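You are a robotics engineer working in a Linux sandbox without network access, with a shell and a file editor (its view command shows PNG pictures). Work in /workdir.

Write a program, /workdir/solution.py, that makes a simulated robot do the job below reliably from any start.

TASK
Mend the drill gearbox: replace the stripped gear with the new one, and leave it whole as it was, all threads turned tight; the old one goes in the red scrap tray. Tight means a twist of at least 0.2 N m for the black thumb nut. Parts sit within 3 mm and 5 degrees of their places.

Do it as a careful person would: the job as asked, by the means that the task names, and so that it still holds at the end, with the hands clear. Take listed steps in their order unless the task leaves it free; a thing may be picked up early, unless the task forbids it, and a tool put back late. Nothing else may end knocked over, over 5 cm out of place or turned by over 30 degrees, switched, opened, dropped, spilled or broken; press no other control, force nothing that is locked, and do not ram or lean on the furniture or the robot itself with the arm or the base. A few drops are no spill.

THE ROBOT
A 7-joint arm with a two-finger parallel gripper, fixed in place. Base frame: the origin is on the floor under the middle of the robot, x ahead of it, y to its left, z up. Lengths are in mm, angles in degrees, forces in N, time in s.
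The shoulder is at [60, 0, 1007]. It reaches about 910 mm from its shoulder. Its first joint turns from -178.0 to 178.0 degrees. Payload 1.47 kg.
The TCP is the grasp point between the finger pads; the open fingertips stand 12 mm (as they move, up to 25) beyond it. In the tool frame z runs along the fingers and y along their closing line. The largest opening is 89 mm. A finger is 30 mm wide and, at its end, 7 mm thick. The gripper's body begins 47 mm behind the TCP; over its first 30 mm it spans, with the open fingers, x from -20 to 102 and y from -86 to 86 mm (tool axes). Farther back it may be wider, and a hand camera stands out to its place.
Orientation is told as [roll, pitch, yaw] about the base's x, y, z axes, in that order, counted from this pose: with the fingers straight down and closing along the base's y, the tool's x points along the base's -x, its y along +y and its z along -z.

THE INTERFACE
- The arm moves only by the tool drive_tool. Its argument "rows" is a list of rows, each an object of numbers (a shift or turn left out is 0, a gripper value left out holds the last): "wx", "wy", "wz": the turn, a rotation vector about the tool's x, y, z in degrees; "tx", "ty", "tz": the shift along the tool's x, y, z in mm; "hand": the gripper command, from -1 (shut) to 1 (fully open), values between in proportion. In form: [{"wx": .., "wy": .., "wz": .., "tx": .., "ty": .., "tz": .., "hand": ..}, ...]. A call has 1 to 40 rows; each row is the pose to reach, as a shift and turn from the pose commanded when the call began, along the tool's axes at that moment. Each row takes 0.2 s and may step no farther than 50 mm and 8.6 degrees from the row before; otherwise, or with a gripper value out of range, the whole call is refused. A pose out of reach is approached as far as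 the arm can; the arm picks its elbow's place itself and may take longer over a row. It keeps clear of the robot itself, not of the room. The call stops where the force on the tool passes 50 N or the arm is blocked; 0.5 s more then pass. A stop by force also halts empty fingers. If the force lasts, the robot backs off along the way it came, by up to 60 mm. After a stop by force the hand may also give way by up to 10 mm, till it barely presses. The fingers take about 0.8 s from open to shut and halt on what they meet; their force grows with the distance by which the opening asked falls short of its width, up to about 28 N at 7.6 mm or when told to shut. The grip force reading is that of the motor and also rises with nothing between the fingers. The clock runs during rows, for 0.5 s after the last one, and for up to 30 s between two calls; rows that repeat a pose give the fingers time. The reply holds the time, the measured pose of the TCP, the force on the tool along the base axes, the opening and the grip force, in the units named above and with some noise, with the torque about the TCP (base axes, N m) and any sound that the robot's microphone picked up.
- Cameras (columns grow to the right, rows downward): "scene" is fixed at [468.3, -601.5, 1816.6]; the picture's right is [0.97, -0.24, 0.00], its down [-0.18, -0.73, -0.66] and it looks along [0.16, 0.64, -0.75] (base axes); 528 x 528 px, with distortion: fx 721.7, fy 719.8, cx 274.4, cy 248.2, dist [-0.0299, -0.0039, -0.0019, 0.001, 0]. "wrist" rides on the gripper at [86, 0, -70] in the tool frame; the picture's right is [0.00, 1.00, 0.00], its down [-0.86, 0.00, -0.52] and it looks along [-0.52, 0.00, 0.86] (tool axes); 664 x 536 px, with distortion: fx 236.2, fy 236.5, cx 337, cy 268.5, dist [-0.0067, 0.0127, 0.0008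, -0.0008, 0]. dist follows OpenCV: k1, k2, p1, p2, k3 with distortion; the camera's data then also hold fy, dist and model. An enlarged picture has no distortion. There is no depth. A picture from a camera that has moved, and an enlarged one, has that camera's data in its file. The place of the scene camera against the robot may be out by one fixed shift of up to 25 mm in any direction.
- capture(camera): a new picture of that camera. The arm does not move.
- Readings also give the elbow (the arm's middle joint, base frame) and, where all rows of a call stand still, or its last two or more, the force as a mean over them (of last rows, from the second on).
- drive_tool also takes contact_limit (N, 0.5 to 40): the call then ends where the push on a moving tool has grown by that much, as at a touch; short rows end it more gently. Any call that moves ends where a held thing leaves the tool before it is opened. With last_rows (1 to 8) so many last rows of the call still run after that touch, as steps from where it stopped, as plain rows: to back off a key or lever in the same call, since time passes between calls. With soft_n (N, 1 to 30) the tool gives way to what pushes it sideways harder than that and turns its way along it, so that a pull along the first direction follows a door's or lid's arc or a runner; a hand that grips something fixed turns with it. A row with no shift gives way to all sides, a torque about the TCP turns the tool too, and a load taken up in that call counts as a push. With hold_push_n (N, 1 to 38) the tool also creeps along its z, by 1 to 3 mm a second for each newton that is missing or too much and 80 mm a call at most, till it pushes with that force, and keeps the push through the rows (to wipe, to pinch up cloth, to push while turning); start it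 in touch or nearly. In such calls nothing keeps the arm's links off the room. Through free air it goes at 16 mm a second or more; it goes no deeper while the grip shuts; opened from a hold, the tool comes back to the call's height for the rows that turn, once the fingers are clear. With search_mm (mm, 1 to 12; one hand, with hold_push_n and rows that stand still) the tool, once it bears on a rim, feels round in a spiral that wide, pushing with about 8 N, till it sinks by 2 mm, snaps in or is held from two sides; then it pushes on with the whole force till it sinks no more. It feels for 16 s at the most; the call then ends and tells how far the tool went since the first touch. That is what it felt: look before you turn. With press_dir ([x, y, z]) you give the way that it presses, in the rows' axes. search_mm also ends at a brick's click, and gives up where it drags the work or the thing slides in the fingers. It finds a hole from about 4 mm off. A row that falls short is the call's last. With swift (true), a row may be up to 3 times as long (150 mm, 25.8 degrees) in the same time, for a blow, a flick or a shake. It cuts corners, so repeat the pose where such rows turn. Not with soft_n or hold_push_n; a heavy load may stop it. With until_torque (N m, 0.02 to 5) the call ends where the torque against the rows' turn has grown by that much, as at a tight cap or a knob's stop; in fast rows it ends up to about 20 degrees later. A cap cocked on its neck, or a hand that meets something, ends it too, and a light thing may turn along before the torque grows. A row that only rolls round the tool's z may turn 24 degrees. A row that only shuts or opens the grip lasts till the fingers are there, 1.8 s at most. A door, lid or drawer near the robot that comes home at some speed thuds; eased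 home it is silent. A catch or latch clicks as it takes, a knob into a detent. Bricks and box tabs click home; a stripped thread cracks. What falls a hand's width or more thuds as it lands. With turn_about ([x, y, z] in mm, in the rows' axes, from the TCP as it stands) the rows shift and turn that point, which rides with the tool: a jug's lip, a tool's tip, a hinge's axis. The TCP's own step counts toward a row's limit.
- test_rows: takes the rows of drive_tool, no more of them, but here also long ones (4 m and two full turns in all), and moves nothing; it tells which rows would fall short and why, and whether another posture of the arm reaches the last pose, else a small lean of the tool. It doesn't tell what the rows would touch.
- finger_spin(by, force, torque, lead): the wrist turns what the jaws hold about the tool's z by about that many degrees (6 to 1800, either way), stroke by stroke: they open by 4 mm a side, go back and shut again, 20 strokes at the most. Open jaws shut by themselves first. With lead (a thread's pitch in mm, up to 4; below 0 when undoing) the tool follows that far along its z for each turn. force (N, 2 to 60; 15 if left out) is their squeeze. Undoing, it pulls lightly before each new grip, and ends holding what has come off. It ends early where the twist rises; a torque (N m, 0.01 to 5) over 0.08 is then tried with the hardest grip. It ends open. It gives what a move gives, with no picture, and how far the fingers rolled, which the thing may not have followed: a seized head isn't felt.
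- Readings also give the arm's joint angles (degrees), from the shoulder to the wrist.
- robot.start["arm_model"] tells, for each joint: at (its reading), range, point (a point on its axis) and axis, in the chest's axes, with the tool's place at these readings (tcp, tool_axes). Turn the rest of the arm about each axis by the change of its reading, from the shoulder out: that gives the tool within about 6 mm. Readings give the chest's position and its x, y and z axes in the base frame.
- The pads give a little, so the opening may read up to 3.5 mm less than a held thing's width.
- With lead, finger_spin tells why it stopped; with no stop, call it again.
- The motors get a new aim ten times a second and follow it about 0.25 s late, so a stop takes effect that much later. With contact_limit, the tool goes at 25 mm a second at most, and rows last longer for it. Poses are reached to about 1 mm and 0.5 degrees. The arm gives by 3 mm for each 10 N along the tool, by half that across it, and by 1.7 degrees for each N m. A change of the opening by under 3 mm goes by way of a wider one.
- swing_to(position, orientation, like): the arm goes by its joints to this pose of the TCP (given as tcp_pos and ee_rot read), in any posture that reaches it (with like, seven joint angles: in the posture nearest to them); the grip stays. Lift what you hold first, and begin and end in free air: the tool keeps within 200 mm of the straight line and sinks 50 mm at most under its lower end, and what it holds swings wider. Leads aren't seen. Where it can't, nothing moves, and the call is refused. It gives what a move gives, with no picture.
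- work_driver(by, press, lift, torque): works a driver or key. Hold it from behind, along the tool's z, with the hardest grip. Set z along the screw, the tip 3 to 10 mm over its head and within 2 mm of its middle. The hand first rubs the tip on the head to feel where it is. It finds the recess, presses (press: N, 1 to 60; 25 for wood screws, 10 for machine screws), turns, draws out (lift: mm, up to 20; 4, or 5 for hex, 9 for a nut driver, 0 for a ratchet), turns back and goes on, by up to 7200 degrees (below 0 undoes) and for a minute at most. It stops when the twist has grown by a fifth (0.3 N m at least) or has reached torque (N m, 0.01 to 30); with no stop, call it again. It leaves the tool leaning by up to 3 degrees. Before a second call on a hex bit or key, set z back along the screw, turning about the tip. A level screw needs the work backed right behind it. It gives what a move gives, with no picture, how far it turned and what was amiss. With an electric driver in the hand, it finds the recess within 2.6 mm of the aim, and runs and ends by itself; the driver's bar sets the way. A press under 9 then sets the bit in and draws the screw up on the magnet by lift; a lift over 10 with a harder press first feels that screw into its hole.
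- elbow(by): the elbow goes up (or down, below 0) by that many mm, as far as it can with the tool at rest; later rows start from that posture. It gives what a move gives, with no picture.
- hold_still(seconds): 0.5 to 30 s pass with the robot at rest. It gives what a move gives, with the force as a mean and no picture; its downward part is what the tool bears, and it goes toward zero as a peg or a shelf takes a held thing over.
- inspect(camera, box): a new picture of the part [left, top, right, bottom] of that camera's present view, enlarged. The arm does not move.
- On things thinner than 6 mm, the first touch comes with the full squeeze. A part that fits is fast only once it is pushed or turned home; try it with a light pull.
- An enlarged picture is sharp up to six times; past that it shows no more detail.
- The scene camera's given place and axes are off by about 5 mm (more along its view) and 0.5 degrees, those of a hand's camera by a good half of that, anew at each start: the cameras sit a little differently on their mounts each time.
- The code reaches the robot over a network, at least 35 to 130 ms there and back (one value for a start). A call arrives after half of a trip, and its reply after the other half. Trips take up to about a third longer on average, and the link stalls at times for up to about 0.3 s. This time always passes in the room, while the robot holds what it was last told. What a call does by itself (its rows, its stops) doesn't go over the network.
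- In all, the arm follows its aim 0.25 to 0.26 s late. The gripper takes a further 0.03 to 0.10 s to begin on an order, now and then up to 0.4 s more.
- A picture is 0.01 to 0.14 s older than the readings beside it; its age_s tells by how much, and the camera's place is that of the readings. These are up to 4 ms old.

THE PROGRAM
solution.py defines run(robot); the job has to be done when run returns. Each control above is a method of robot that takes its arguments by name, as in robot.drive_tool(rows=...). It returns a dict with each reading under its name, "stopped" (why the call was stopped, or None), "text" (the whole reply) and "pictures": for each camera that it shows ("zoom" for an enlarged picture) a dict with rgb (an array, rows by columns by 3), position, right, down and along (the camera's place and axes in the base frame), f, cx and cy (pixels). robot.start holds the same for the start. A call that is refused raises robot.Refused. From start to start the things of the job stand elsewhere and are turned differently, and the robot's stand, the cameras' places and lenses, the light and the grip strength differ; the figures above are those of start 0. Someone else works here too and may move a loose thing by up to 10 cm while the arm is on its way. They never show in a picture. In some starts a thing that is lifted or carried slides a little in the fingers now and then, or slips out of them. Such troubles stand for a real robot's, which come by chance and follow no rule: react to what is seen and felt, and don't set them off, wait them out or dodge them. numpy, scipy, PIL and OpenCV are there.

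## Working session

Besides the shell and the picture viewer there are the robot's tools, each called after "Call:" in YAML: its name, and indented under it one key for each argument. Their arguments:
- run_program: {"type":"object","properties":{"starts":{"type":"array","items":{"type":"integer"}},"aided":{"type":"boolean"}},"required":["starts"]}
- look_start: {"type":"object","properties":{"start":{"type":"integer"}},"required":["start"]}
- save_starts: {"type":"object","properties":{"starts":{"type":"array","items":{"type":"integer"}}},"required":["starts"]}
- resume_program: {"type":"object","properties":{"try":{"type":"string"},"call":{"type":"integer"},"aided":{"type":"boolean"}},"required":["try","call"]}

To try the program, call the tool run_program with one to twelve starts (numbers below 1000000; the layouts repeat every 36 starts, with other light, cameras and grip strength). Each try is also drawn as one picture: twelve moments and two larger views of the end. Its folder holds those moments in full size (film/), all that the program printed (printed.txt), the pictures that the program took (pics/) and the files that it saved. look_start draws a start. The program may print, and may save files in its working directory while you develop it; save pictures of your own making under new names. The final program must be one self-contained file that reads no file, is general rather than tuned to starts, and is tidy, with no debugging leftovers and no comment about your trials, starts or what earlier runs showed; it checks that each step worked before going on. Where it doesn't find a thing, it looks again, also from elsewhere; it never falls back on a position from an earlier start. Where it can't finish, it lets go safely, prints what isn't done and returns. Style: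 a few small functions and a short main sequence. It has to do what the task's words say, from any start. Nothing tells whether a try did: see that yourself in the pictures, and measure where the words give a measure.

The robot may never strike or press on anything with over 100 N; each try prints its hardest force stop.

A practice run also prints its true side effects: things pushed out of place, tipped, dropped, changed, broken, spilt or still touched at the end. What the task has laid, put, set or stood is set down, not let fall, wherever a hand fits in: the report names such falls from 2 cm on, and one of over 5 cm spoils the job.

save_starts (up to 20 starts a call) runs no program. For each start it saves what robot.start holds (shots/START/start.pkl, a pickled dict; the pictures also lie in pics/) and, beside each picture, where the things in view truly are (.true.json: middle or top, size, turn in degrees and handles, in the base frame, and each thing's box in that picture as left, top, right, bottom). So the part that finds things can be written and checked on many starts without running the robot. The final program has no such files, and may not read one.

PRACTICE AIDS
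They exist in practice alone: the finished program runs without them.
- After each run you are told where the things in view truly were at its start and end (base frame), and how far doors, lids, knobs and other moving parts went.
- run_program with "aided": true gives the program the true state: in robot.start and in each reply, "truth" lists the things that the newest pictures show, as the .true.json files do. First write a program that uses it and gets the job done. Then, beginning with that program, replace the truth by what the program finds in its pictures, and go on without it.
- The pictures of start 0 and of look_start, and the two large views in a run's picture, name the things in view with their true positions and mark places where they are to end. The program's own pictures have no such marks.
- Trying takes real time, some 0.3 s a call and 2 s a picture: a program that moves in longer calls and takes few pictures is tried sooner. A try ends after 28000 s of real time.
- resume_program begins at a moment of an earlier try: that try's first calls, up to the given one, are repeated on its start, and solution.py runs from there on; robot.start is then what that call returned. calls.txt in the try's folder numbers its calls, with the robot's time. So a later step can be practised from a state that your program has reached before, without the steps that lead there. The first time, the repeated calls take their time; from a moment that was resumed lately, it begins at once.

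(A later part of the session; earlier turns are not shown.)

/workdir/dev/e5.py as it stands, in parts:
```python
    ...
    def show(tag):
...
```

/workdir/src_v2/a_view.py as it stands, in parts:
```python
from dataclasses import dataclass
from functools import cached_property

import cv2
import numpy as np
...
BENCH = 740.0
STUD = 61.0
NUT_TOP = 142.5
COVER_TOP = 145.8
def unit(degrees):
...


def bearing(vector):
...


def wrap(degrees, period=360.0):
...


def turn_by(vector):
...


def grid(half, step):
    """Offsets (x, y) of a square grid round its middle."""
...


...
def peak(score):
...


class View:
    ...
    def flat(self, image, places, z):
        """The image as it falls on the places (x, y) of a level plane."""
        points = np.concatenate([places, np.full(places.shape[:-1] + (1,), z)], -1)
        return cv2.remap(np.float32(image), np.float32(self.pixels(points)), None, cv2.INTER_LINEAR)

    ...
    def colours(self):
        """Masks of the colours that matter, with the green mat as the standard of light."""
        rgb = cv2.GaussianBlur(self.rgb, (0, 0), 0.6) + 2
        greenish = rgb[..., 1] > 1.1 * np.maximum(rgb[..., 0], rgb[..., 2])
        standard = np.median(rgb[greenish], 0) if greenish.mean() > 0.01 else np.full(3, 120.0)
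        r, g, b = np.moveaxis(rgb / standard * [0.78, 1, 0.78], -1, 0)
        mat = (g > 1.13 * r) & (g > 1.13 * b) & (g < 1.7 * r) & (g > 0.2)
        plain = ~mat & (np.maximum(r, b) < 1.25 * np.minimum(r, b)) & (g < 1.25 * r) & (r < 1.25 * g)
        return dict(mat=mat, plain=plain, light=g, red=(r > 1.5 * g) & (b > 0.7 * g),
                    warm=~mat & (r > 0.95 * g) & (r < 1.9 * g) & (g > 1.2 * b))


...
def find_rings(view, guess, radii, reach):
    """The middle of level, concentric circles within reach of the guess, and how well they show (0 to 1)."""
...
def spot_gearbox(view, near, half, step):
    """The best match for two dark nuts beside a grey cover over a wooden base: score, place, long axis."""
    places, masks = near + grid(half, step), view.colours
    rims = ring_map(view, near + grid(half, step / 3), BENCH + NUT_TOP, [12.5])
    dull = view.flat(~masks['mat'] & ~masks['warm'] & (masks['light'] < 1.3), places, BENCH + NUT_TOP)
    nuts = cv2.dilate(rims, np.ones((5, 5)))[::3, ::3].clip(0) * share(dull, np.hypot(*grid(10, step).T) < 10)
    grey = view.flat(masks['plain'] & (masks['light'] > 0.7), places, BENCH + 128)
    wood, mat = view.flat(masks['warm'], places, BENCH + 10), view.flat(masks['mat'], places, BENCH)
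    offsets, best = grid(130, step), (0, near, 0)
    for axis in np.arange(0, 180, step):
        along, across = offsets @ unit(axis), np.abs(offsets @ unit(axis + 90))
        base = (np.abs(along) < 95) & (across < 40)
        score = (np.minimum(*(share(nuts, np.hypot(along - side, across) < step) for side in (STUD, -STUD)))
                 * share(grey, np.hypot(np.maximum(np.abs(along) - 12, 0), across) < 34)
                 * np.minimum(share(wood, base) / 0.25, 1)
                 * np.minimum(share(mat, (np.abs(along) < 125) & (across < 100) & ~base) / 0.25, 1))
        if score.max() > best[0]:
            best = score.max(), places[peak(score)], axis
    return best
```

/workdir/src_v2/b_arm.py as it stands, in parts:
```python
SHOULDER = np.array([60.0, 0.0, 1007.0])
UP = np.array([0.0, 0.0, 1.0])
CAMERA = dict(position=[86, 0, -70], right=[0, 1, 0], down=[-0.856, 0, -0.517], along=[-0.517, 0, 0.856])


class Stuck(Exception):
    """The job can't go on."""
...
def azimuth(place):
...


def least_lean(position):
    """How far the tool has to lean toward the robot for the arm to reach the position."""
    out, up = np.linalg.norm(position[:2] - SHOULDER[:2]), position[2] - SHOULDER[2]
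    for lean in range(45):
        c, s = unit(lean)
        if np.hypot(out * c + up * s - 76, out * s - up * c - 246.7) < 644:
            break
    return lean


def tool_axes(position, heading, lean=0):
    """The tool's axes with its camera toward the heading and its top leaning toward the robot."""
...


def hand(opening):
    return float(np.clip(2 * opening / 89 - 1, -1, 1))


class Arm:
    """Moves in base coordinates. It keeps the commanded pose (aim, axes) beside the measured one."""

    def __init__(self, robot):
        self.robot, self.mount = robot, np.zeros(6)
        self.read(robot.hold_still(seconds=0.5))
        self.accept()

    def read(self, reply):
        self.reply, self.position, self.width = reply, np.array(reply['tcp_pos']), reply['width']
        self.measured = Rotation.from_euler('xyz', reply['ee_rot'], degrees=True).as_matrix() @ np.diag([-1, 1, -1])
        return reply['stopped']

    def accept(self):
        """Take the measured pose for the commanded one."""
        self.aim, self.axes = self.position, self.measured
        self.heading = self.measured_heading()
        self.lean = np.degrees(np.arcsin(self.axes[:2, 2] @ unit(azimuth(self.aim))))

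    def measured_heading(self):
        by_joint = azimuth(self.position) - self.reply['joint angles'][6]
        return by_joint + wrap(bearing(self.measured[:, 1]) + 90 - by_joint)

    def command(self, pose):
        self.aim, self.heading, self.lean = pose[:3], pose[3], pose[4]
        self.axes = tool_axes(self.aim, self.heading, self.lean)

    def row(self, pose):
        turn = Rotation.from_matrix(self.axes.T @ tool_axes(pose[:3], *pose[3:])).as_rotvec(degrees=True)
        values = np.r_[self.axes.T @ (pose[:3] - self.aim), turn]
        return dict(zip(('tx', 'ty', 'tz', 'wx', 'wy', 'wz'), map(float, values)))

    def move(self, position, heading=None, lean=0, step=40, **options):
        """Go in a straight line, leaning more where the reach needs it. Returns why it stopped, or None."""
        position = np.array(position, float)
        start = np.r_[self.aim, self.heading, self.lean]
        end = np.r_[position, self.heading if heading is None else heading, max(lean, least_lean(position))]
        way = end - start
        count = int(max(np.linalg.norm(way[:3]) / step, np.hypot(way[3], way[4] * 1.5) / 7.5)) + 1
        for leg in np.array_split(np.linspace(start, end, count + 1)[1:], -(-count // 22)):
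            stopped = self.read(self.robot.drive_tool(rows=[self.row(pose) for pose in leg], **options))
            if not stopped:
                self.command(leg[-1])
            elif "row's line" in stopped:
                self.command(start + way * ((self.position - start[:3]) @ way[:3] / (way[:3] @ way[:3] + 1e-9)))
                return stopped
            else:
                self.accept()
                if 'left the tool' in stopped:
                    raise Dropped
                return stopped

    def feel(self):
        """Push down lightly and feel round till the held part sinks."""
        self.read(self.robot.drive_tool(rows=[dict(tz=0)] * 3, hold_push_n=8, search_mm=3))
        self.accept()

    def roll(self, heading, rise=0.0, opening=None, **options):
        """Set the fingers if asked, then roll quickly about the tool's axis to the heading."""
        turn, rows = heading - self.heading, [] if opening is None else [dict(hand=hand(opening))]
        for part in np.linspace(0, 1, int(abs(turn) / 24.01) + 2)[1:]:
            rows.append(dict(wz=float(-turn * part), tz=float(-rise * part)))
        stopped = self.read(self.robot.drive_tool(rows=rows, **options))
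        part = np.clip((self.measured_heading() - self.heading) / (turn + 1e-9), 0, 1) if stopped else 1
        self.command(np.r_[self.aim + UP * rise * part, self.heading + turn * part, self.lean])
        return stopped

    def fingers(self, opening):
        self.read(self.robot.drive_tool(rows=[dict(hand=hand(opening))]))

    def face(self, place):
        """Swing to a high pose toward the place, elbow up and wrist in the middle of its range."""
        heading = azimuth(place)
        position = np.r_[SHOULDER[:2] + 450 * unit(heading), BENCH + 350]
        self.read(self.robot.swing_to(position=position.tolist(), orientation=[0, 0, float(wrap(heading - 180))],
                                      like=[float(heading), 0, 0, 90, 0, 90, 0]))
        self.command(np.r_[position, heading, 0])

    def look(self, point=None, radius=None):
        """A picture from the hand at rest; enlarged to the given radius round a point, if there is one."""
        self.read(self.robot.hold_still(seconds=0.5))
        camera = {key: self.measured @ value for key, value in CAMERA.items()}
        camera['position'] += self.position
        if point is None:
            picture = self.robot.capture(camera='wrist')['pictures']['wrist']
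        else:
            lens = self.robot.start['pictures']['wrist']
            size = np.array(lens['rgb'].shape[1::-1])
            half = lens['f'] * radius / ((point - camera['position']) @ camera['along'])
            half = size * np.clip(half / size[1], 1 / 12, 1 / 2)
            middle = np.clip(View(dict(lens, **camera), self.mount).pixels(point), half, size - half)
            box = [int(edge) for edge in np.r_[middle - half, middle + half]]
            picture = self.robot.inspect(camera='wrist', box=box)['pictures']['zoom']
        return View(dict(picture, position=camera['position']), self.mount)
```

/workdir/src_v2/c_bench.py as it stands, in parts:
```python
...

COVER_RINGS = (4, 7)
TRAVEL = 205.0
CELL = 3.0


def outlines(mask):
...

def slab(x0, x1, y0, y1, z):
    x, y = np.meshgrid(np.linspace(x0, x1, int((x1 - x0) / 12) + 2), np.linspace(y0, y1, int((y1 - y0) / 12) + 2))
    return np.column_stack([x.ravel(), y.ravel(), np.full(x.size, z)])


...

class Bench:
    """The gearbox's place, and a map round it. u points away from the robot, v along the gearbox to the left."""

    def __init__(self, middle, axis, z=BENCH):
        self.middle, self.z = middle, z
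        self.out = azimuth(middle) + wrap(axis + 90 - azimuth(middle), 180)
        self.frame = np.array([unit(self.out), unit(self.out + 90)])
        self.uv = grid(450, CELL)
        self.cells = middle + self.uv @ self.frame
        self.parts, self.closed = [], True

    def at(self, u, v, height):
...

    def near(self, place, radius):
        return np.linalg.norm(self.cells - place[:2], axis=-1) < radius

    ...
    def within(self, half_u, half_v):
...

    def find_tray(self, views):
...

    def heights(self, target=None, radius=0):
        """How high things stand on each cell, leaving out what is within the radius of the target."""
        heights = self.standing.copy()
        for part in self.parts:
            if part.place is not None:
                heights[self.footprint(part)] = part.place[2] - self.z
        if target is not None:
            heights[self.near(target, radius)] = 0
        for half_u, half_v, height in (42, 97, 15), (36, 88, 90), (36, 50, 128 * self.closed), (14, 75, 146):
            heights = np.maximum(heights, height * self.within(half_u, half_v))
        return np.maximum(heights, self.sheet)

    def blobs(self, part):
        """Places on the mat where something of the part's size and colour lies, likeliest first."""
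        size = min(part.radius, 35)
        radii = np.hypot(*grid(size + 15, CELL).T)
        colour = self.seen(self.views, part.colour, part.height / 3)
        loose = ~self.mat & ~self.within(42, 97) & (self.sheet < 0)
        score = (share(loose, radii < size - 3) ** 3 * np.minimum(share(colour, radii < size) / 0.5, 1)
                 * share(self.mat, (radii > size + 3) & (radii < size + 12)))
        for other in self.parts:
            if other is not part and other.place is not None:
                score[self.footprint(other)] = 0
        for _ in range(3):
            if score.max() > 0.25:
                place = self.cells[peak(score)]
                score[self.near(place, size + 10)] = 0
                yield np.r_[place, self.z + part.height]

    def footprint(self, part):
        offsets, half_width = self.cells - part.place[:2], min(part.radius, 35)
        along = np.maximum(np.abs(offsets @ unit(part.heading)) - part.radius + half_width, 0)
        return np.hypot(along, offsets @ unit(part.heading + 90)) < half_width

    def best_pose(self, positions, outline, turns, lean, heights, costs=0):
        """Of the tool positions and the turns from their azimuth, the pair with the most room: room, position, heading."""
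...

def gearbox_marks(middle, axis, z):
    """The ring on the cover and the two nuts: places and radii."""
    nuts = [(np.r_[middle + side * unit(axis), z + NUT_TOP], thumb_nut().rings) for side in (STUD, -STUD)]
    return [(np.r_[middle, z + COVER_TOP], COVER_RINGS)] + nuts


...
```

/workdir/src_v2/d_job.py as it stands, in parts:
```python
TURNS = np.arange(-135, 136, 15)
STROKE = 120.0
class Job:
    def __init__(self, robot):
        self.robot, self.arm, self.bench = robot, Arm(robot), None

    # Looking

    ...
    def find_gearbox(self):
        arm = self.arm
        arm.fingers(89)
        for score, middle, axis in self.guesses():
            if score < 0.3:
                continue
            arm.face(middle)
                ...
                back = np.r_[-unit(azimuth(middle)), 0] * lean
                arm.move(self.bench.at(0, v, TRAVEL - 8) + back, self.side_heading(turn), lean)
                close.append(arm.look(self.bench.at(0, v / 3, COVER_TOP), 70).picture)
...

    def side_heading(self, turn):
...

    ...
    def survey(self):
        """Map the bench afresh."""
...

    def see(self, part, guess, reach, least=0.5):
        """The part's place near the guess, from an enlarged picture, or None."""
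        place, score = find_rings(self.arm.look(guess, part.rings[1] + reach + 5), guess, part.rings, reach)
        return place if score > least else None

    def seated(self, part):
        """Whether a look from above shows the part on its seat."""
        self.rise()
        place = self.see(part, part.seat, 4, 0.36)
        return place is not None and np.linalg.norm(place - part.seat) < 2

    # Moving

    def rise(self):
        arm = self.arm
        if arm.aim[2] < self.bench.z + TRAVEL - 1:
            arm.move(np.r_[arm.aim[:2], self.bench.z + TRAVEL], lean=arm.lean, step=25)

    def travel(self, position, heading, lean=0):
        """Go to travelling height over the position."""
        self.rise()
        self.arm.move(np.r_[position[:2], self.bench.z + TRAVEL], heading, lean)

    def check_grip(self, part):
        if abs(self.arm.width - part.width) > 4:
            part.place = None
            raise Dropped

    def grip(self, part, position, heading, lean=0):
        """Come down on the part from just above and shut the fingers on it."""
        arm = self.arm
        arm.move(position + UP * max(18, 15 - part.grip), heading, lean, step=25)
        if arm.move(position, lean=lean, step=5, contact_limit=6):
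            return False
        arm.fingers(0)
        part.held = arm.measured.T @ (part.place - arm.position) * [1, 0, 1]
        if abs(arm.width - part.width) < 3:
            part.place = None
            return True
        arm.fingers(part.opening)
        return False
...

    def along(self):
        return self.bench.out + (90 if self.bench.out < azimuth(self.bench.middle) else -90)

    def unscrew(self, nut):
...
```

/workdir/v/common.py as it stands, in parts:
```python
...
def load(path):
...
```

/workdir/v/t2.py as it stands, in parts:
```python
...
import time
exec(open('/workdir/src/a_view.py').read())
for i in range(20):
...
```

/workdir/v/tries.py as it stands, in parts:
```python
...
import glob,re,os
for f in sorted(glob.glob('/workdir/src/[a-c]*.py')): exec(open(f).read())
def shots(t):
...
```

```bash
cd /workdir && python3 - <<'E'
s=open('src/b_arm.py').read()
a=s.index('def least_lean'); b=s.index('def hand(')
s=s[:a]+'''def tool_axes(heading, tilt=(0, 0)):
    """The axes of the upright tool with its camera toward the heading, tilted by a level rotation vector."""
    return turn_by([*tilt, 0]) @ turn_by([0, 0, heading]) @ np.diag([1.0, -1.0, -1.0])


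def pitched(heading, pitch):
    """The tool's axes with the camera's side raised by the pitch."""
    return tool_axes(heading, pitch * unit(heading - 90))


def in_reach(position, axes):
    offset = position - SHOULDER
    along, across = offset @ axes[:, 2], np.linalg.norm(np.cross(offset, axes[:, 2]), axis=-1)
    return np.abs(np.hypot(along - 246.7, across - 76) - 457) < 187


def pose_at(position, heading, pitch):
    """Position, heading and tilt, with the tool leaning toward the robot as far as the reach needs it."""
    tilts = pitch * unit(heading - 90) + np.outer(range(45), unit(azimuth(position) - 90))
    return np.r_[position, heading, tilts[np.argmax([in_reach(position, tool_axes(heading, tilt)) for tilt in tilts])]]


'''+s[b:]
a=s.index('class Arm'); b=s.index('    def fingers')
s=s[:a]+'''class Arm:
    """Moves in base coordinates. It keeps the commanded pose beside the measured position and axes."""

    def __init__(self, robot):
        self.robot, self.mount, self.pitch = robot, np.zeros(6), 0
        self.settle()
        self.accept()

    @property
    def aim(self):
        return self.pose[:3]

    @property
    def heading(self):
        return self.pose[3]

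    def read(self, reply):
        self.position, self.width, self.joints = np.array(reply['tcp_pos']), reply['width'], reply['joint angles']
        self.axes = Rotation.from_euler('xyz', reply['ee_rot'], degrees=True).as_matrix() @ HALF_TURN
        return reply['stopped']

    def settle(self):
        self.read(self.robot.hold_still(seconds=0.5))

    def measured_pose(self):
        tilt = np.cross(-UP, self.axes[:, 2])
        tilt *= np.degrees(np.arccos(-self.axes[2, 2].clip(-1, 1))) / (np.linalg.norm(tilt) + 1e-9)
        by_joint = azimuth(self.position) - self.joints[6]
        return np.r_[self.position, by_joint + wrap(bearing(turn_by(-tilt) @ self.axes[:, 0]) - by_joint), tilt[:2]]

    def accept(self):
        """Take the measured pose for the commanded one, which holds only roughly till the next swing."""
        self.pose, self.adrift = self.measured_pose(), True

    def swing(self, pose, joints):
        orientation = Rotation.from_matrix(tool_axes(pose[3], pose[4:]) @ HALF_TURN).as_euler('xyz', degrees=True)
        self.read(self.robot.swing_to(position=pose[:3].tolist(), orientation=orientation.tolist(), like=joints))
        self.pose, self.adrift = pose, False

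    def face(self, place):
        """Swing to a high pose toward the place, elbow up and wrist in the middle of its range."""
        heading, self.pitch = float(azimuth(place)), 0
        self.swing(np.r_[SHOULDER[:2] + 450 * unit(heading), BENCH + 350, heading, 0, 0], [heading, 0, 0, 90, 0, 90, 0])

    def rows(self, poses):
        axes = tool_axes(self.heading, self.pose[4:])
        turns = Rotation.from_matrix([axes.T @ tool_axes(pose[3], pose[4:]) for pose in poses]).as_rotvec(degrees=True)
        return [dict(zip(('tx', 'ty', 'tz', 'wx', 'wy', 'wz'), row)) for row in np.c_[(poses[:, :3] - self.aim) @ axes, turns].tolist()]

    def move(self, position, heading=None, pitch=None, step=40, **options):
        """Go in a straight line. Returns why it stopped, or None."""
        self.pitch = self.pitch if pitch is None else pitch
        start, end = self.pose, pose_at(position, self.heading if heading is None else heading, self.pitch)
        way = end - start
        count = int(max(np.linalg.norm(way[:3]) / step, np.linalg.norm(way[3:] * [1, 1.5, 1.5]) / 7.5)) + 1
        for leg in np.array_split(np.linspace(start, end, count + 1)[1:], -(-count // 22)):
            stopped = self.read(self.robot.drive_tool(rows=self.rows(leg), **options))
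            if not stopped:
                self.pose = leg[-1]
            elif "row's line" in stopped:
                self.pose = start + way * ((self.position - start[:3]) @ way[:3] / (way[:3] @ way[:3] + 1e-9))
                return stopped
            else:
                self.accept()
                if 'left the tool' in stopped:
                    raise Dropped
                return stopped

    def feel(self):
        """Push down lightly and feel round till the held part sinks. False if it doesn't."""
        stopped = self.read(self.robot.drive_tool(rows=[dict(tz=0)] * 3, hold_push_n=8, search_mm=3))
        self.accept()
        return bool(stopped)

    def roll(self, heading, rise=0.0, opening=None, **options):
        """Set the fingers if asked, then roll quickly about the tool's axis to the heading."""
        turn, rows = heading - self.heading, [] if opening is None else [dict(hand=hand(opening))]
        for part in np.linspace(0, 1, int(abs(turn) / 24.01) + 2)[1:]:
            rows.append(dict(wz=float(-turn * part), tz=float(-rise * part)))
        stopped = self.read(self.robot.drive_tool(rows=rows, **options))
        part = np.clip((self.measured_pose()[3] - self.heading) / (turn + 1e-9), 0, 1) if stopped else 1
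        self.pose = self.pose + np.r_[0, 0, rise, turn, 0, 0] * part
        self.adrift |= bool(stopped)
        return stopped

'''+s[b:]
a=s.index('    def face', s.index('    def fingers')); b=s.index('    def look')
s=s[:a]+s[b:]
s=s.replace('''        self.read(self.robot.hold_still(seconds=0.5))
        camera = {key: self.measured @ value''','''        self.settle()
        camera = {key: self.axes @ value''')
s=s.replace("UP = np.array([0.0, 0.0, 1.0])\n","UP = np.array([0.0, 0.0, 1.0])\nHALF_TURN = np.diag([-1.0, 1.0, -1.0])\n")
open('src/b_arm.py','w').write(s)
E
tail -25 src/b_arm.py; grep -n "row's line" -m2 runs/026_start16/log.txt | cut -c1-60; python3 - <<'E'
import pickle
c=pickle.load(open('/workdir/runs/026_start16/calls.pkl','rb'))
for n,k,r in c:
    if r.get('stopped') and "row's line" in r['stopped']: print(r['stopped']); break
for n,k,r in c:
    if r.get('stopped') and "torque grew" in r['stopped']: print(r['stopped']); break
E
```

```text
        stopped = self.read(self.robot.drive_tool(rows=rows, **options))
        part = np.clip((self.measured_pose()[3] - self.heading) / (turn + 1e-9), 0, 1) if stopped else 1
        self.pose = self.pose + np.r_[0, 0, rise, turn, 0, 0] * part
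        self.adrift |= bool(stopped)
        return stopped

    def fingers(self, opening):
        self.read(self.robot.drive_tool(rows=[dict(hand=hand(opening))]))

    def look(self, point=None, radius=None):
        """A picture from the hand at rest; enlarged to the given radius round a point, if there is one."""
        self.settle()
        camera = {key: self.axes @ value for key, value in CAMERA.items()}
        camera['position'] += self.position
        if point is None:
            picture = self.robot.capture(camera='wrist')['pictures']['wrist']
        else:
            lens = self.robot.start['pictures']['wrist']
            size = np.array(lens['rgb'].shape[1::-1])
            half = lens['f'] * radius / ((point - camera['position']) @ camera['along'])
            half = size * np.clip(half / size[1], 1 / 12, 1 / 2)
            middle = np.clip(View(dict(lens, **camera), self.mount).pixels(point), half, size - half)
            box = [int(edge) for edge in np.r_[middle - half, middle + half]]
            picture = self.robot.inspect(camera='wrist', box=box)['pictures']['zoom']
        return View(dict(picture, position=camera['position']), self.mount)
stopped in row 2: the force on the tool changed by as much as was asked; the commanded pose now lies on the row's line, as far along as the tool got
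stopped in row 5: the torque grew by the amount asked; the commanded pose is now the measured one
```

```bash
cd /workdir && git init -q 2>/dev/null; rm -rf .git; mv src/c_bench.py src/d_bench.py && mv src/d_job.py src/e_job.py && cat > src/c_part.py <<'E'


def stadium(radius, stretch, step):
    """Evenly spaced points round a level circle that is stretched along x, back to the first one."""
    ring = unit(np.arange(1, 362, 2))
    ring = radius * ring + [[stretch], [0]] * np.sign(ring)
    run = np.r_[0, np.cumsum(np.hypot(*np.diff(ring)))]
    stops = np.linspace(0, run[-1], max(int(run[-1] / step), 8) + 1)
    return np.column_stack([np.interp(stops, run, ring[0]), np.interp(stops, run, ring[1]), 0 * stops])


@dataclass(eq=False)
class Part:
    """Sizes in mm. A part's place is the middle of its top face."""
    name: str
    colour: str
    rings: tuple            # radii of the circles on the top face
    drums: tuple            # its body: radius, stretch, and depth of the top and of the foot of each piece
    width: float            # between the fingers
    opening: float          # of the fingers on their way to it
    grip: float             # height of the TCP over the top face
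    entry: float            # height over its seat at which it meets the shaft or stud
    seat: np.ndarray = None
    place: np.ndarray = None
    axes: np.ndarray = None
    held: tuple = None      # its place and axes in the tool's frame

    def __post_init__(self):
        self.height = max(foot for *_, foot in self.drums)
        self.radius = max(radius + stretch for radius, stretch, *_ in self.drums)
        self.round = not any(stretch for _, stretch, *_ in self.drums)

    def rims(self, place, axes):
        """For each drum, points round its top and foot."""
        return [place + np.vstack([stadium(radius, stretch, 6) - depth * UP for depth in depths]) @ axes.T
                for radius, stretch, *depths in self.drums]


def thumb_nut():
    return Part('thumb nut', 'dark', (3.25, 12.5), ((12.7, 0, 0, 10), (7, 0, 10, 15)), 25.5, 36, 11.5, 14)


def gear(name):
    return Part(name, 'warm', (4.25, 9), ((9, 0, 0, 16), (24.5, 0, 16, 28)), 17.7, 30, 9.5, 45)


def double_gear():
    return Part('double gear', 'dark', (3.25, 8), ((8, 0, 0, 16), (18.5, 0, 16, 24), (10.5, 0, 24, 38)), 14.8, 28, 9.5, 46)


def nylon_bush():
    return Part('bush', 'pale', (4.3, 9.6), ((9.5, 0, 0, 13),), 18.9, 30, 13.5, 17)


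def gearbox_cover():
    return Part('cover', 'pale', (4, 7), ((11, 0, 0, 18), (35, 15, 18, 56), (11, 61, 18, 24)), 70, 89, -20, 36)
E
python3 - <<'E'
s=open('/workdir/src/a_view.py').read()
s=s.replace("return dict(mat=mat, plain=plain, light=g, red=","return dict(mat=mat, dark=plain & (g < 1.1), pale=plain & (g > 0.7), light=g, red=")
s=s.replace("view.flat(masks['plain'] & (masks['light'] > 0.7), places","view.flat(masks['pale'], places")
open('/workdir/src/a_view.py','w').write(s)

s=open('/workdir/src/d_bench.py').read()
a=s.index('COVER_RINGS = ')
s='\n\n'+s[a:].replace('COVER_RINGS = (4, 7)\n','').replace('COVER_RINGS','gearbox_cover().rings').replace('CELL = 3.0\n','CELL = 3.0\nMARGINS = np.array([0, 3, 6, 9, 12, 18, 24, 36])\n')
a=s.index('def slab'); b=s.index('class Bench')
s=s[:a]+'''def slab(x0, x1, y0, y1, z, step=12):
    """Points on a level rectangle and on its mirror image across y = 0."""
    x, y = np.meshgrid(np.linspace(x0, x1, int((x1 - x0) / step) + 2), np.linspace(y0, y1, int((y1 - y0) / step) + 2))
    return np.vstack([np.column_stack([x.ravel(), side * y.ravel(), np.full(x.size, z)]) for side in (1, -1)])


def fingertip(opening):
    """How far the fingers stand beyond the TCP."""
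    return 24.5 - 12.5 * (opening / 89) ** 2


def hand_outline(width, opening):
    """Points on the underside of the closing fingers, the gripper, its camera and the wrist, in the tool's axes."""
    gap = opening / 2
    fingers = [(gap + 7, fingertip(width)), (gap + 12, 8), (gap + 22, -14), (gap + 36, -32), (gap * 0.74 + 56, -45)]
    body = [(-38, 38, 54, -47), (-58, -38, 19, -83), (-58, -38, 19, -122), (76, 112, 22, -63), (76, 112, 22, -103)]
    return np.vstack([slab(-15, 15, width / 2, y, z, 7) for y, z in fingers] + [slab(x0, x1, 0, y, z) for x0, x1, y, z in body]
                     + [slab(-65, 65, 0, 65, z, 30) for z in range(-160, -330, -40)])


'''+s[b:]
s=s.replace('''        self.parts, self.closed = [], True
''','''        self.parts, self.gearbox = [], self.bare_gearbox()
''')
s=s.replace('''    def near(self''','''    def index(self, points):
        cells = np.rint((points[..., :2] - self.middle) @ self.frame.T / CELL).astype(int) + len(self.uv) // 2
        return cells.clip(0, len(self.uv) - 1)

    def bare_gearbox(self):
        """The heights of its base, posts, housing, shafts and studs."""
        u, v = np.abs(self.uv).transpose(2, 0, 1)
        bowl = np.hypot(u, np.maximum(v - 15, 0))
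        return np.max([12.0 * self.within(43, 98), 72 * self.within(30, 77), 78 * (bowl < 36), 90 * (np.abs(bowl - 33) < 3),
                       90 * (self.within(13, 74) & (bowl > 33)), 131 * (np.hypot(u, v - 17) < 6), 150 * (np.hypot(u, v - STUD) < 6)], 0)

    def near(self''')
a=s.index('    def heights'); b=s.index('    def blobs')
s=s[:a]+'''    def footprint(self, points):
        return cv2.fillConvexPoly(np.zeros(self.uv.shape[:2], np.uint8), cv2.convexHull(np.int32(self.index(points)[:, ::-1])), 1)

    def heights(self, gripped=None, radius=np.inf):
        """How high things stand on each cell, but for the drums of the gripped part up to that radius."""
        charted, known = self.standing.copy(), np.maximum(self.gearbox, self.sheet)
        for part in self.parts:
            if part.place is not None:
                for drum, points in zip(part.drums, part.rims(part.place, part.axes)):
                    cells = self.footprint(points)
                    charted[cv2.dilate(cells, np.ones((7, 7))) > 0] = 0
                    if part is not gripped or drum[0] > radius:
                        known = np.maximum(known, cells * (points[:, 2].max() - self.z))
        return np.maximum(charted, known)

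    def roominess(self, gripped=None, radius=np.inf):
        """A function that tells by how many mm each set of points clears what stands on the bench, or -3."""
        heights = self.heights(gripped, radius)
        grown = np.stack([cv2.dilate(heights + margin / 3 * (heights > 0), np.uint8(np.hypot(*grid(margin, CELL).T) <= margin + 1))
                          for margin in MARGINS], -1).astype(np.float32)

        def room(points):
            i, j = np.moveaxis(self.index(points), -1, 0)
            return np.r_[-3, MARGINS][(points[..., 2:] - self.z > grown[i, j]).all(-2).sum(-1)]
        return room

'''+s[b:]
a=s.index('    def footprint(self, part)'); b=s.index('def gearbox_marks')
s=s[:a]+'''    def best_pose(self, positions, headings, pitch, outline, costs=0, gripped=None):
        """Of the tool's positions and headings, the pair with the most room: room, position, heading."""
        room = self.roominess(gripped)
        rooms = np.array([room(positions[:, None] + outline @ pitched(heading, pitch).T) for heading in headings])
        turns = np.abs(np.subtract.outer(headings, azimuth(positions)))
        awkward = (turns > 135 - abs(pitch)) | ~np.array([in_reach(positions, pitched(heading, pitch)) for heading in headings])
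        k, n = peak(np.minimum(rooms, 24) + 0.01 * rooms - 50 * (rooms < 3) - costs - 0.002 * turns - 0.2 * turns * awkward - 20 * awkward)
        return rooms[k, n], positions[n], headings[k]


'''+s[b:]
s=s.replace("score[self.footprint(other)] = 0","score[self.footprint(np.vstack(other.rims(other.place, other.axes))) > 0] = 0")
open('/workdir/src/d_bench.py','w').write(s)
E
sed -i 's#/workdir/src/\[a-c\]\*#/workdir/src/[a-d]*#' v/tries.py
```

```text
(no output)
```

```bash
cd /workdir && python3 - <<'E'
s=open('/workdir/src/c_part.py').read()
s=s.replace('''    def rims(self, place, axes):
        """For each drum, points round its top and foot."""
        return [place + np.vstack([stadium(radius, stretch, 6) - depth * UP for depth in depths]) @ axes.T
                for radius, stretch, *depths in self.drums]
''','''    def faces(self, place, axes):
        """For each drum, points on its top and foot."""
        return [place + np.vstack([stadium(radius * scale, stretch, 8) - depth * UP for depth in depths for scale in (1, 0.6, 0.2)]) @ axes.T
                for radius, stretch, *depths in self.drums]
''')
open('/workdir/src/c_part.py','w').write(s)
s=open('/workdir/src/d_bench.py').read().replace('.rims(','.faces(')
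s=s.replace('''def gearbox_marks''','''def best_pitch(part, held, hand):
    """The pitch in which the hand best sets the part down, and how far that is from upright and from touching."""
    ups = np.insert(unit(90 - PITCHES) * [[1], [-1]], 1, 0, axis=0)
    falls = (np.vstack(part.faces(*held)) @ ups).min(0) - (hand @ ups).min(0) + 1
    flaws = np.degrees(np.arccos((held[1][:, 2] @ ups).clip(-1, 1))) + 4 * falls.clip(0)
    return PITCHES[flaws.argmin()], flaws.min()


def holds(part):
    """Ways to close the fingers on the part as it lies: middle, width, heading, and how askew the fingers meet it."""
    axis = part.axes[:, 2]
    for heading in azimuth(part.place) + wrap(bearing(part.axes[:, 1]) - azimuth(part.place) + np.arange(0, 360, 15)):
        x, y, z = np.r_[unit(heading + 90), 0] @ part.axes
        for radius, stretch, top, foot in part.drums if part.round else part.drums[1:2]:
            yield part.place - axis * (top + foot) / 2, 2 * radius, heading, abs(z) if part.round else np.hypot(x, z)
        if part.round:
            yield part.place - axis * part.height / 2, part.height, heading, np.hypot(x, y) + 0.1


def plan_grips(part, bench):
    """Grips with room for the hand that let it set the part upright: cost, position, heading, pitch, width."""
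    rooms = {}
    for middle, width, heading, askew in holds(part):
        if askew > 0.45:
            continue
        if width not in rooms:
            rooms[width] = bench.roominess(part, np.inf if width == part.height else width / 2)
        hand = hand_outline(width, min(width + 16, 89))
        for pitch, x, depth in product(range(-30, 61, 15), (-9, 0, 9), (5, 9, 15)):
            axes = pitched(heading, pitch)
            position = middle - axes @ [x, 0, fingertip(width) - depth]
            room = rooms[width](position + hand @ axes.T)
            if room >= 0 and in_reach(position, axes) and abs(heading - azimuth(position)) < 150 - abs(pitch):
                flaw = best_pitch(part, (axes.T @ (part.place - position), axes.T @ part.axes), hand)[1]
                cost = flaw + 60 * askew + 120 / (room + 3) + 30 / depth + 0.3 * abs(x) + 0.1 * abs(pitch)
                yield cost, position, heading, pitch, width


def gearbox_marks''')
s=s.replace("MARGINS = ","PITCHES = np.arange(-30, 61, 5)\nMARGINS = ")
open('/workdir/src/d_bench.py','w').write(s)
s=open('/workdir/src/a_view.py').read().replace("from functools import cached_property\n","from functools import cached_property\nfrom itertools import product\n")
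s=s.replace("np.full(places.shape[:-1] + (1,), z)], -1)","np.full(places.shape[:-1], z)[..., None]], -1)")
open('/workdir/src/a_view.py','w').write(s)

s=open('/workdir/src/e_job.py').read()
a=s.index('    def see(self')
s=s[:a].replace('''arm.move(self.bench.at(0, v, TRAVEL - 8) + back, self.side_heading(turn), lean)''','''arm.move(self.bench.at(0, v, TRAVEL - 8) + back, self.side_heading(turn), lean)''')
s+='''    def see(self, part, guess, reach, least=0.5):
        """The upright part's place near the guess, from an enlarged picture, or None."""
        place, score = find_rings(self.arm.look(guess, part.rings[1] + reach + 5), guess, part.rings, reach)
        return place if score > least else None

    def seated(self, part):
        """Whether a look from above shows the part on its seat."""
        self.rise()
        place = self.see(part, part.seat, 4, 0.36)
        found = place is not None and np.linalg.norm(place - part.seat) < 2
        part.place, part.axes, part.held = part.seat if found else None, turn_by([0, 0, self.along()]), None
        return found

    def views_round(self, place, radius):
        for heading in azimuth(place) + np.array([-135, -45, 45, 135]):
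            self.travel(place[:2] + 40 * unit(heading), heading)
            yield self.arm.look(place, radius)

    def search(self, part):
        raise Stuck('no search yet')

    # Moving

    def rise(self):
        arm = self.arm
        if arm.aim[2] < self.bench.z + TRAVEL - 1:
            arm.move(np.r_[arm.aim[:2], self.bench.z + TRAVEL], step=25)

    def travel(self, position, heading, pitch=0):
        """Go to travelling height over the position."""
        self.rise()
        self.arm.move(np.r_[position[:2], self.bench.z + TRAVEL], heading, pitch)

    def reach_for(self, position, heading, opening, pitch=0):
        """Bring the empty hand over the position, true to its commanded pose."""
        self.travel(position, heading, pitch)
        if self.arm.adrift:
            self.arm.swing(self.arm.pose, self.arm.joints)
        self.arm.fingers(opening)

    def check_grip(self):
        if self.arm.width < 3:
            raise Dropped

    def grip(self, part, position, width):
        """Come down on the part and shut the fingers on it. False if they don't get that width between them."""
        arm, opening = self.arm, self.arm.width
        top = np.vstack(part.faces(part.place, part.axes))[:, 2].max()
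        arm.move(np.r_[position[:2], top + 28], step=25)
        arm.move(position, step=5, contact_limit=6)
        if arm.position[2] < position[2] + 4:
            arm.fingers(0)
        held = arm.axes.T @ (part.place - arm.position), arm.axes.T @ part.axes
        part.place, part.held = None, held if abs(arm.width - width) < 5 else None
        if part.held is None:
            arm.fingers(opening)
        return part.held is not None

    def lower(self, part, position, heading, pitch=0):
        """Carry the part there, set it down by touch and let go. False if something is in the way."""
        arm = self.arm
        self.rise()
        arm.move(np.r_[position[:2], min(arm.aim[2], self.bench.z + TRAVEL + 50)], heading, pitch)
        arm.move(position + UP * 60)
        arm.move(position - UP * 12, step=5, contact_limit=4)
        self.check_grip()
        if arm.position[2] > position[2] + 12:
            return False
        part.place, part.axes = arm.position + arm.axes @ part.held[0], arm.axes @ part.held[1]
        arm.fingers(arm.width + 14)
        part.held = None
        if not self.bench.stands(part):
            part.place = None
        return True

    def park(self, part):
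        """Set the held part down on a free piece of the mat, as upright as the hand allows."""
        bench, hand = self.bench, hand_outline(self.arm.width, self.arm.width + 14)
        pitch, _ = best_pitch(part, part.held, hand)
        outline = np.vstack([hand, *part.faces(*part.held)])
        height = 0.1 - (outline @ pitched(0, pitch)[2]).min()
        for _ in range(3):
            spots = bench.cells[::4, ::4][bench.mat[::4, ::4]]
            spots = spots[np.abs(np.linalg.norm(spots - SHOULDER[:2], axis=1) - 520) < 170]
            positions = np.column_stack([spots, np.full(len(spots), bench.z + height)])
            costs = 0.04 * np.linalg.norm(spots - self.arm.aim[:2], axis=1)
            _, position, heading = bench.best_pose(positions, azimuth(bench.middle) + TURNS, pitch, outline, costs)
            if self.lower(part, position, heading, pitch):
                return
            self.survey()
        raise Stuck(f'there is no room for the {part.name}')

    def approach(self, part):
        """The room, position and heading for taking the upright part by its top."""
        position = part.place + UP * part.grip
        turns = TURNS if part.round else wrap(bearing(part.axes[:, 0]) - azimuth(position) + np.array([0, 180]))
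        return self.bench.best_pose(position[None], azimuth(position) + turns, 0, hand_outline(part.width, part.opening), 0, part)

    def pick(self, part):
        """Take the part that stands on the mat by its top, if it is still there and the hand can get at it."""
        self.reach_for(*self.approach(part)[1:], part.opening)
        part.place = self.see(part, part.place, 12)
        if part.place is None:
            return False
        room, position, heading = self.approach(part)
        if room < 3 or not in_reach(position, tool_axes(heading)):
            return False
        self.travel(position, heading)
        self.arm.move(position + UP * 50)
        part.place = self.see(part, part.place, 4)
        return part.place is not None and self.grip(part, part.place + UP * part.grip, part.width)

    def relay(self, part):
        """Take the part as it lies and set it down in the open."""
        arm, plans = self.arm, list(plan_grips(part, self.bench))
        if not plans:
            part.place = None
            return
        _, position, heading, pitch, width = min(plans, key=lambda plan: plan[0] + self.chance.uniform(0, 10))
        self.reach_for(position, heading, width + 16, pitch)
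        if self.grip(part, position, width):
            if arm.move(arm.aim + UP * 50, step=5, contact_limit=20):
                arm.move(position, step=5, contact_limit=20)
                arm.fingers(width + 16)
                part.held = None
            else:
                arm.move(np.r_[arm.aim[:2], self.bench.z + TRAVEL + 50], step=25)
                self.park(part)

    def fetch(self, part):
        """Take the part upright by its top, wherever and however it lies."""
        for _ in range(10):
            if part.place is None:
                self.search(part)
            if self.bench.stands(part) and self.pick(part):
                return
            if part.place is not None:
                self.relay(part)
        raise Stuck(f'the {part.name} could not be picked up')

    # The steps of the job

    def along(self):
        return self.bench.out + (90 if self.bench.out < azimuth(self.bench.middle) else -90)

    def grip_seated(self, part, heading):
        self.reach_for(part.seat, heading, part.opening)
        if not self.grip(part, part.seat + UP * part.grip, part.width):
            raise Dropped

    def take_out(self, part):
        self.grip_seated(part, self.along())
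        self.arm.move(self.arm.aim + UP * (part.entry + 3), step=8)
        self.check_grip()

    def unscrew(self, nut):
        arm, facing = self.arm, azimuth(nut.seat)
        self.grip_seated(nut, facing - STROKE)
        for stroke in range(18):
            arm.roll(facing + STROKE, 2 * STROKE / 360 * (stroke < 9), opening=0)
            if stroke >= 8:
                position = arm.aim
                if not arm.move(position + UP * 12, step=3, contact_limit=5):
                    return self.check_grip()
                arm.move(position)
            arm.roll(facing - STROKE, opening=nut.opening)
        raise Stuck('a thumb nut does not come off')

    def scrap(self, part):
        """Lay the held part in the tray, once a look from above has shown that the tray is still there."""
        bench, hand = self.bench, hand_outline(part.width, part.opening)
        for _ in range(4):
            if bench.tray is not None:
                position = np.r_[bench.tray, bench.z + 4 + part.height + part.grip]
                heading = bench.best_pose(position[None] + UP * 10, azimuth(position) + TURNS, 0, hand)[2]
                self.travel(position, heading)
                tray = bench.find_tray([self.arm.look()])
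                if tray is not None and np.linalg.norm(tray - bench.tray) < 15:
                    if self.lower(part, np.r_[tray, position[2]], heading):
                        return
            self.survey()
        raise Stuck('the scrap tray was not found')

    def remove(self, part, loosen, put):
        """Take the part off the gearbox and put it away, going after it if it slips from the fingers."""
        take = loosen
        for _ in range(6):
            try:
                take(part)
                return put(part)
            except Dropped:
                self.reach_for(part.seat, self.along(), part.opening)
                take = loosen if self.seated(part) else self.fetch
        raise Stuck(f'the {part.name} keeps slipping')

    def see_held(self, part):
        """Correct the held part's place by a look; it may have slid down in the fingers. False if it doesn't show."""
        arm, (held, axes) = self.arm, part.held
        expected = arm.position + arm.axes @ (held * [1, 0, 1])
        view = arm.look(expected, part.rings[1] + 14)
        place, score = find_rings(view, arm.position + arm.axes @ (held * [1, 0, 1]), part.rings, 8)
        eye, seen = (np.array([view.position, place]) - arm.position) @ arm.axes
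        if seen[0] > held[0] + 1.5:
            seen = eye + (seen - eye) * (held[0] - eye[0]) / (seen[0] - eye[0])
        if score > 0.45:
            part.held = seen, axes
        return score > 0.45

    def insert(self, part, heading, rest):
        """Bring the held part down its shaft or studs. False if it doesn't get to within rest of its seat."""
        arm, axes = self.arm, tool_axes(heading)
        self.travel(part.seat, heading)
        arm.move(part.seat - axes @ part.held[0] + UP * (part.entry + 12), step=15)
        self.check_grip()
        if not self.see_held(part):
            return False
        wanted = position = part.seat - axes @ part.held[0]
        for wiggle in (0, 0, 6, -6, 12, -12):
            arm.move(np.r_[position[:2], arm.aim[2]], heading + wiggle * part.round)
            arm.move(position + UP * (rest - 3), step=4, contact_limit=8)
            if arm.position[2] > position[2] + rest + 3 and not arm.feel():
                break
            self.check_grip()
            position = np.r_[arm.position[:2], position[2]]
            if np.linalg.norm(position - wanted) > 3.5:
                break
            if arm.position[2] < position[2] + rest + 3:
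                return True
        arm.move(np.r_[arm.aim[:2], wanted[2] + part.entry + 3], step=8)
        return False

    def fit(self, part, fasten=None):
        """Fetch the part and bring it to its seat; if it jams or slips, take it afresh."""
        for _ in range(6):
            try:
                self.fetch(part)
                reverse = not part.round and part.held[1][0, 0] < 0
                heading = azimuth(part.seat) + STROKE if fasten else self.along(reverse)
                if not self.insert(part, heading, 6 if fasten else 0):
                    self.park(part)
                    continue
                self.arm.fingers(part.opening)
                if fasten:
                    fasten(part)
                if self.seated(part):
                    return
            except Dropped:
                part.held = None
        raise Stuck(f'the {part.name} does not go in')

    def tighten(self, nut):
        arm, facing = self.arm, azimuth(nut.seat)
        lowest = nut.seat[2] + nut.grip
        arm.move(np.r_[nut.seat[:2], lowest + 5.5])
        for _ in range(14):
            if arm.roll(facing - STROKE, -min(2 * STROKE / 360, arm.aim[2] - lowest), opening=0, until_torque=0.22):
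                break
            self.check_grip()
            arm.roll(facing + STROKE, opening=nut.opening)
        arm.roll(facing, opening=nut.opening)
        for torque in (0.3, 0.25, 0.22):
            stopped = arm.read(self.robot.finger_spin(by=90, torque=torque, force=28, lead=1))
            arm.accept()
            if stopped and 'torque' in stopped:
                return arm.fingers(nut.opening)
        raise Stuck('a thumb nut does not get tight')

    def find_gears(self, bush, double, old, new):
        """Find the seats in the open gearbox: the bush tops the stripped gear, beside the double gear."""
        self.reach_for(self.bench.middle, self.along(), 89)
        view = self.arm.look(self.bench.at(0, 0, 118), 40)
        sightings = [[find_rings(view, self.bench.at(0, side * v, top), part.rings, 4)
                      for part, v, top in ((bush, 16.5, 119), (double, -18, 116))] for side in (1, -1)]
        (bush.seat, _), (double.seat, _) = best = max(sightings, key=lambda pair: min(score for _, score in pair))
        if min(score for _, score in best) < 0.4:
            raise Stuck('the gears were not found in the gearbox')
        old.seat = new.seat = bush.seat - UP * bush.height
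        for part in (bush, double, old):
            part.place = part.seat


def run(robot):
    job = Job(robot)
    job.find_gearbox()
    bench, arm = job.bench, job.arm
    nuts, cover = [thumb_nut(), thumb_nut()], gearbox_cover()
    bush, double, old, new = nylon_bush(), double_gear(), gear('stripped gear'), gear('new gear')
    bench.parts = [*nuts, cover, bush, double, old, new]
    for part, v, top in (nuts[0], -STUD, NUT_TOP), (nuts[1], STUD, NUT_TOP), (cover, 0, COVER_TOP):
        part.place = part.seat = bench.at(0, v, top)
    for part in bench.parts:
        part.axes = turn_by([0, 0, job.along()])
    for nut in nuts:
        job.remove(nut, job.unscrew, job.park)
    job.remove(cover, job.take_out, job.park)
    job.find_gears(bush, double, old, new)
    for part in (bush, double):
        job.remove(part, job.take_out, job.park)
    job.remove(old, job.take_out, job.scrap)
    for part in (new, double, bush, cover):
        job.fit(part)
    for nut in nuts:
        job.fit(nut, job.tighten)
    job.rise()
    arm.move(bench.at(-120, 0, 300))
'''
s=s.replace('''    def along(self):
        return self.bench.out + (90 if self.bench.out < azimuth(self.bench.middle) else -90)
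''','''    def along(self, reverse=False):
        """The heading along the gearbox that turns the wrist least, or the other one."""
        return self.bench.out + (90 if (self.bench.out < azimuth(self.bench.middle)) != reverse else -90)
''')
s=s.replace("robot, Arm(robot), None\n","robot, Arm(robot), None\n        self.chance = np.random.default_rng(0)\n")
open('/workdir/src/e_job.py','w').write(s)
s=open('/workdir/src/d_bench.py').read()
s=s.replace('''    def footprint(self''','''    def stands(self, part):
        """Whether the part stands upright on the mat; if so, its pose is made exactly that."""
        if part.axes[2, 2] < 0.97 or abs(part.place[2] - self.z - part.height) > 3:
            return False
        part.place, part.axes = np.r_[part.place[:2], self.z + part.height], turn_by([0, 0, bearing(part.axes[:, 0])])
        return True

    def footprint(self''')
open('/workdir/src/d_bench.py','w').write(s)
E
sed -n 8,62p src/e_job.py
```

```text
    def __init__(self, robot):
        self.robot, self.arm, self.bench = robot, Arm(robot), None
        self.chance = np.random.default_rng(0)

    # Looking

    def guesses(self):
        """Places where the gearbox may be: from the fixed camera, then from the hand as it sweeps the room."""
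        anywhere = np.array([300.0, 0.0]), 850, 5
        yield spot_gearbox(View(self.robot.start['pictures']['scene']), *anywhere)
        for direction in (0, 35, -35, 70, -70):
            self.arm.face(SHOULDER[:2] + unit(direction))
            yield spot_gearbox(View(self.robot.capture(camera='scene')['pictures']['scene']), *anywhere)
            self.arm.move(self.arm.aim, direction + 60, 15)
            yield spot_gearbox(self.arm.look(), *anywhere)

    def find_gearbox(self):
        arm = self.arm
        arm.fingers(89)
        for score, middle, axis in self.guesses():
            if score < 0.3:
                continue
            arm.face(middle)
            arm.move(np.r_[middle, BENCH + 310])
            score, middle, axis = spot_gearbox(arm.look(), middle, 150, 3)
            if score < 0.3:
                continue
            self.bench, views, close = Bench(middle, axis), [], []
            ring = self.bench.at(0, 0, COVER_TOP)
            for view in self.overviews():
                views.append(view.picture)
                close.append(arm.look(ring, 85).picture)
            for v, turn, lean in (STUD, 90, 0), (STUD, 45, 20), (-STUD, -45, 20), (-STUD, -90, 0):
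                back = np.r_[-unit(azimuth(middle)), 0] * lean
                arm.move(self.bench.at(0, v, TRAVEL - 8) + back, self.side_heading(turn), lean)
                close.append(arm.look(self.bench.at(0, v / 3, COVER_TOP), 70).picture)
            fitted = calibrate(close, self.bench)
            if fitted:
                arm.mount, self.bench = fitted
                self.bench.chart([View(picture, arm.mount) for picture in views])
                return
            arm.move(np.r_[middle, BENCH + 310])
        raise Stuck('the gearbox was not found')

    def side_heading(self, turn):
        facing = azimuth(self.bench.middle)
        return np.clip(self.bench.out + turn, facing - 135, facing + 135)

    def overviews(self):
        for side in (-1, 0, 1):
            self.arm.move(self.bench.at(0, 30 * side, 285), self.side_heading(90 * side))
            yield self.arm.look()

    def survey(self):
        """Map the bench afresh."""
```

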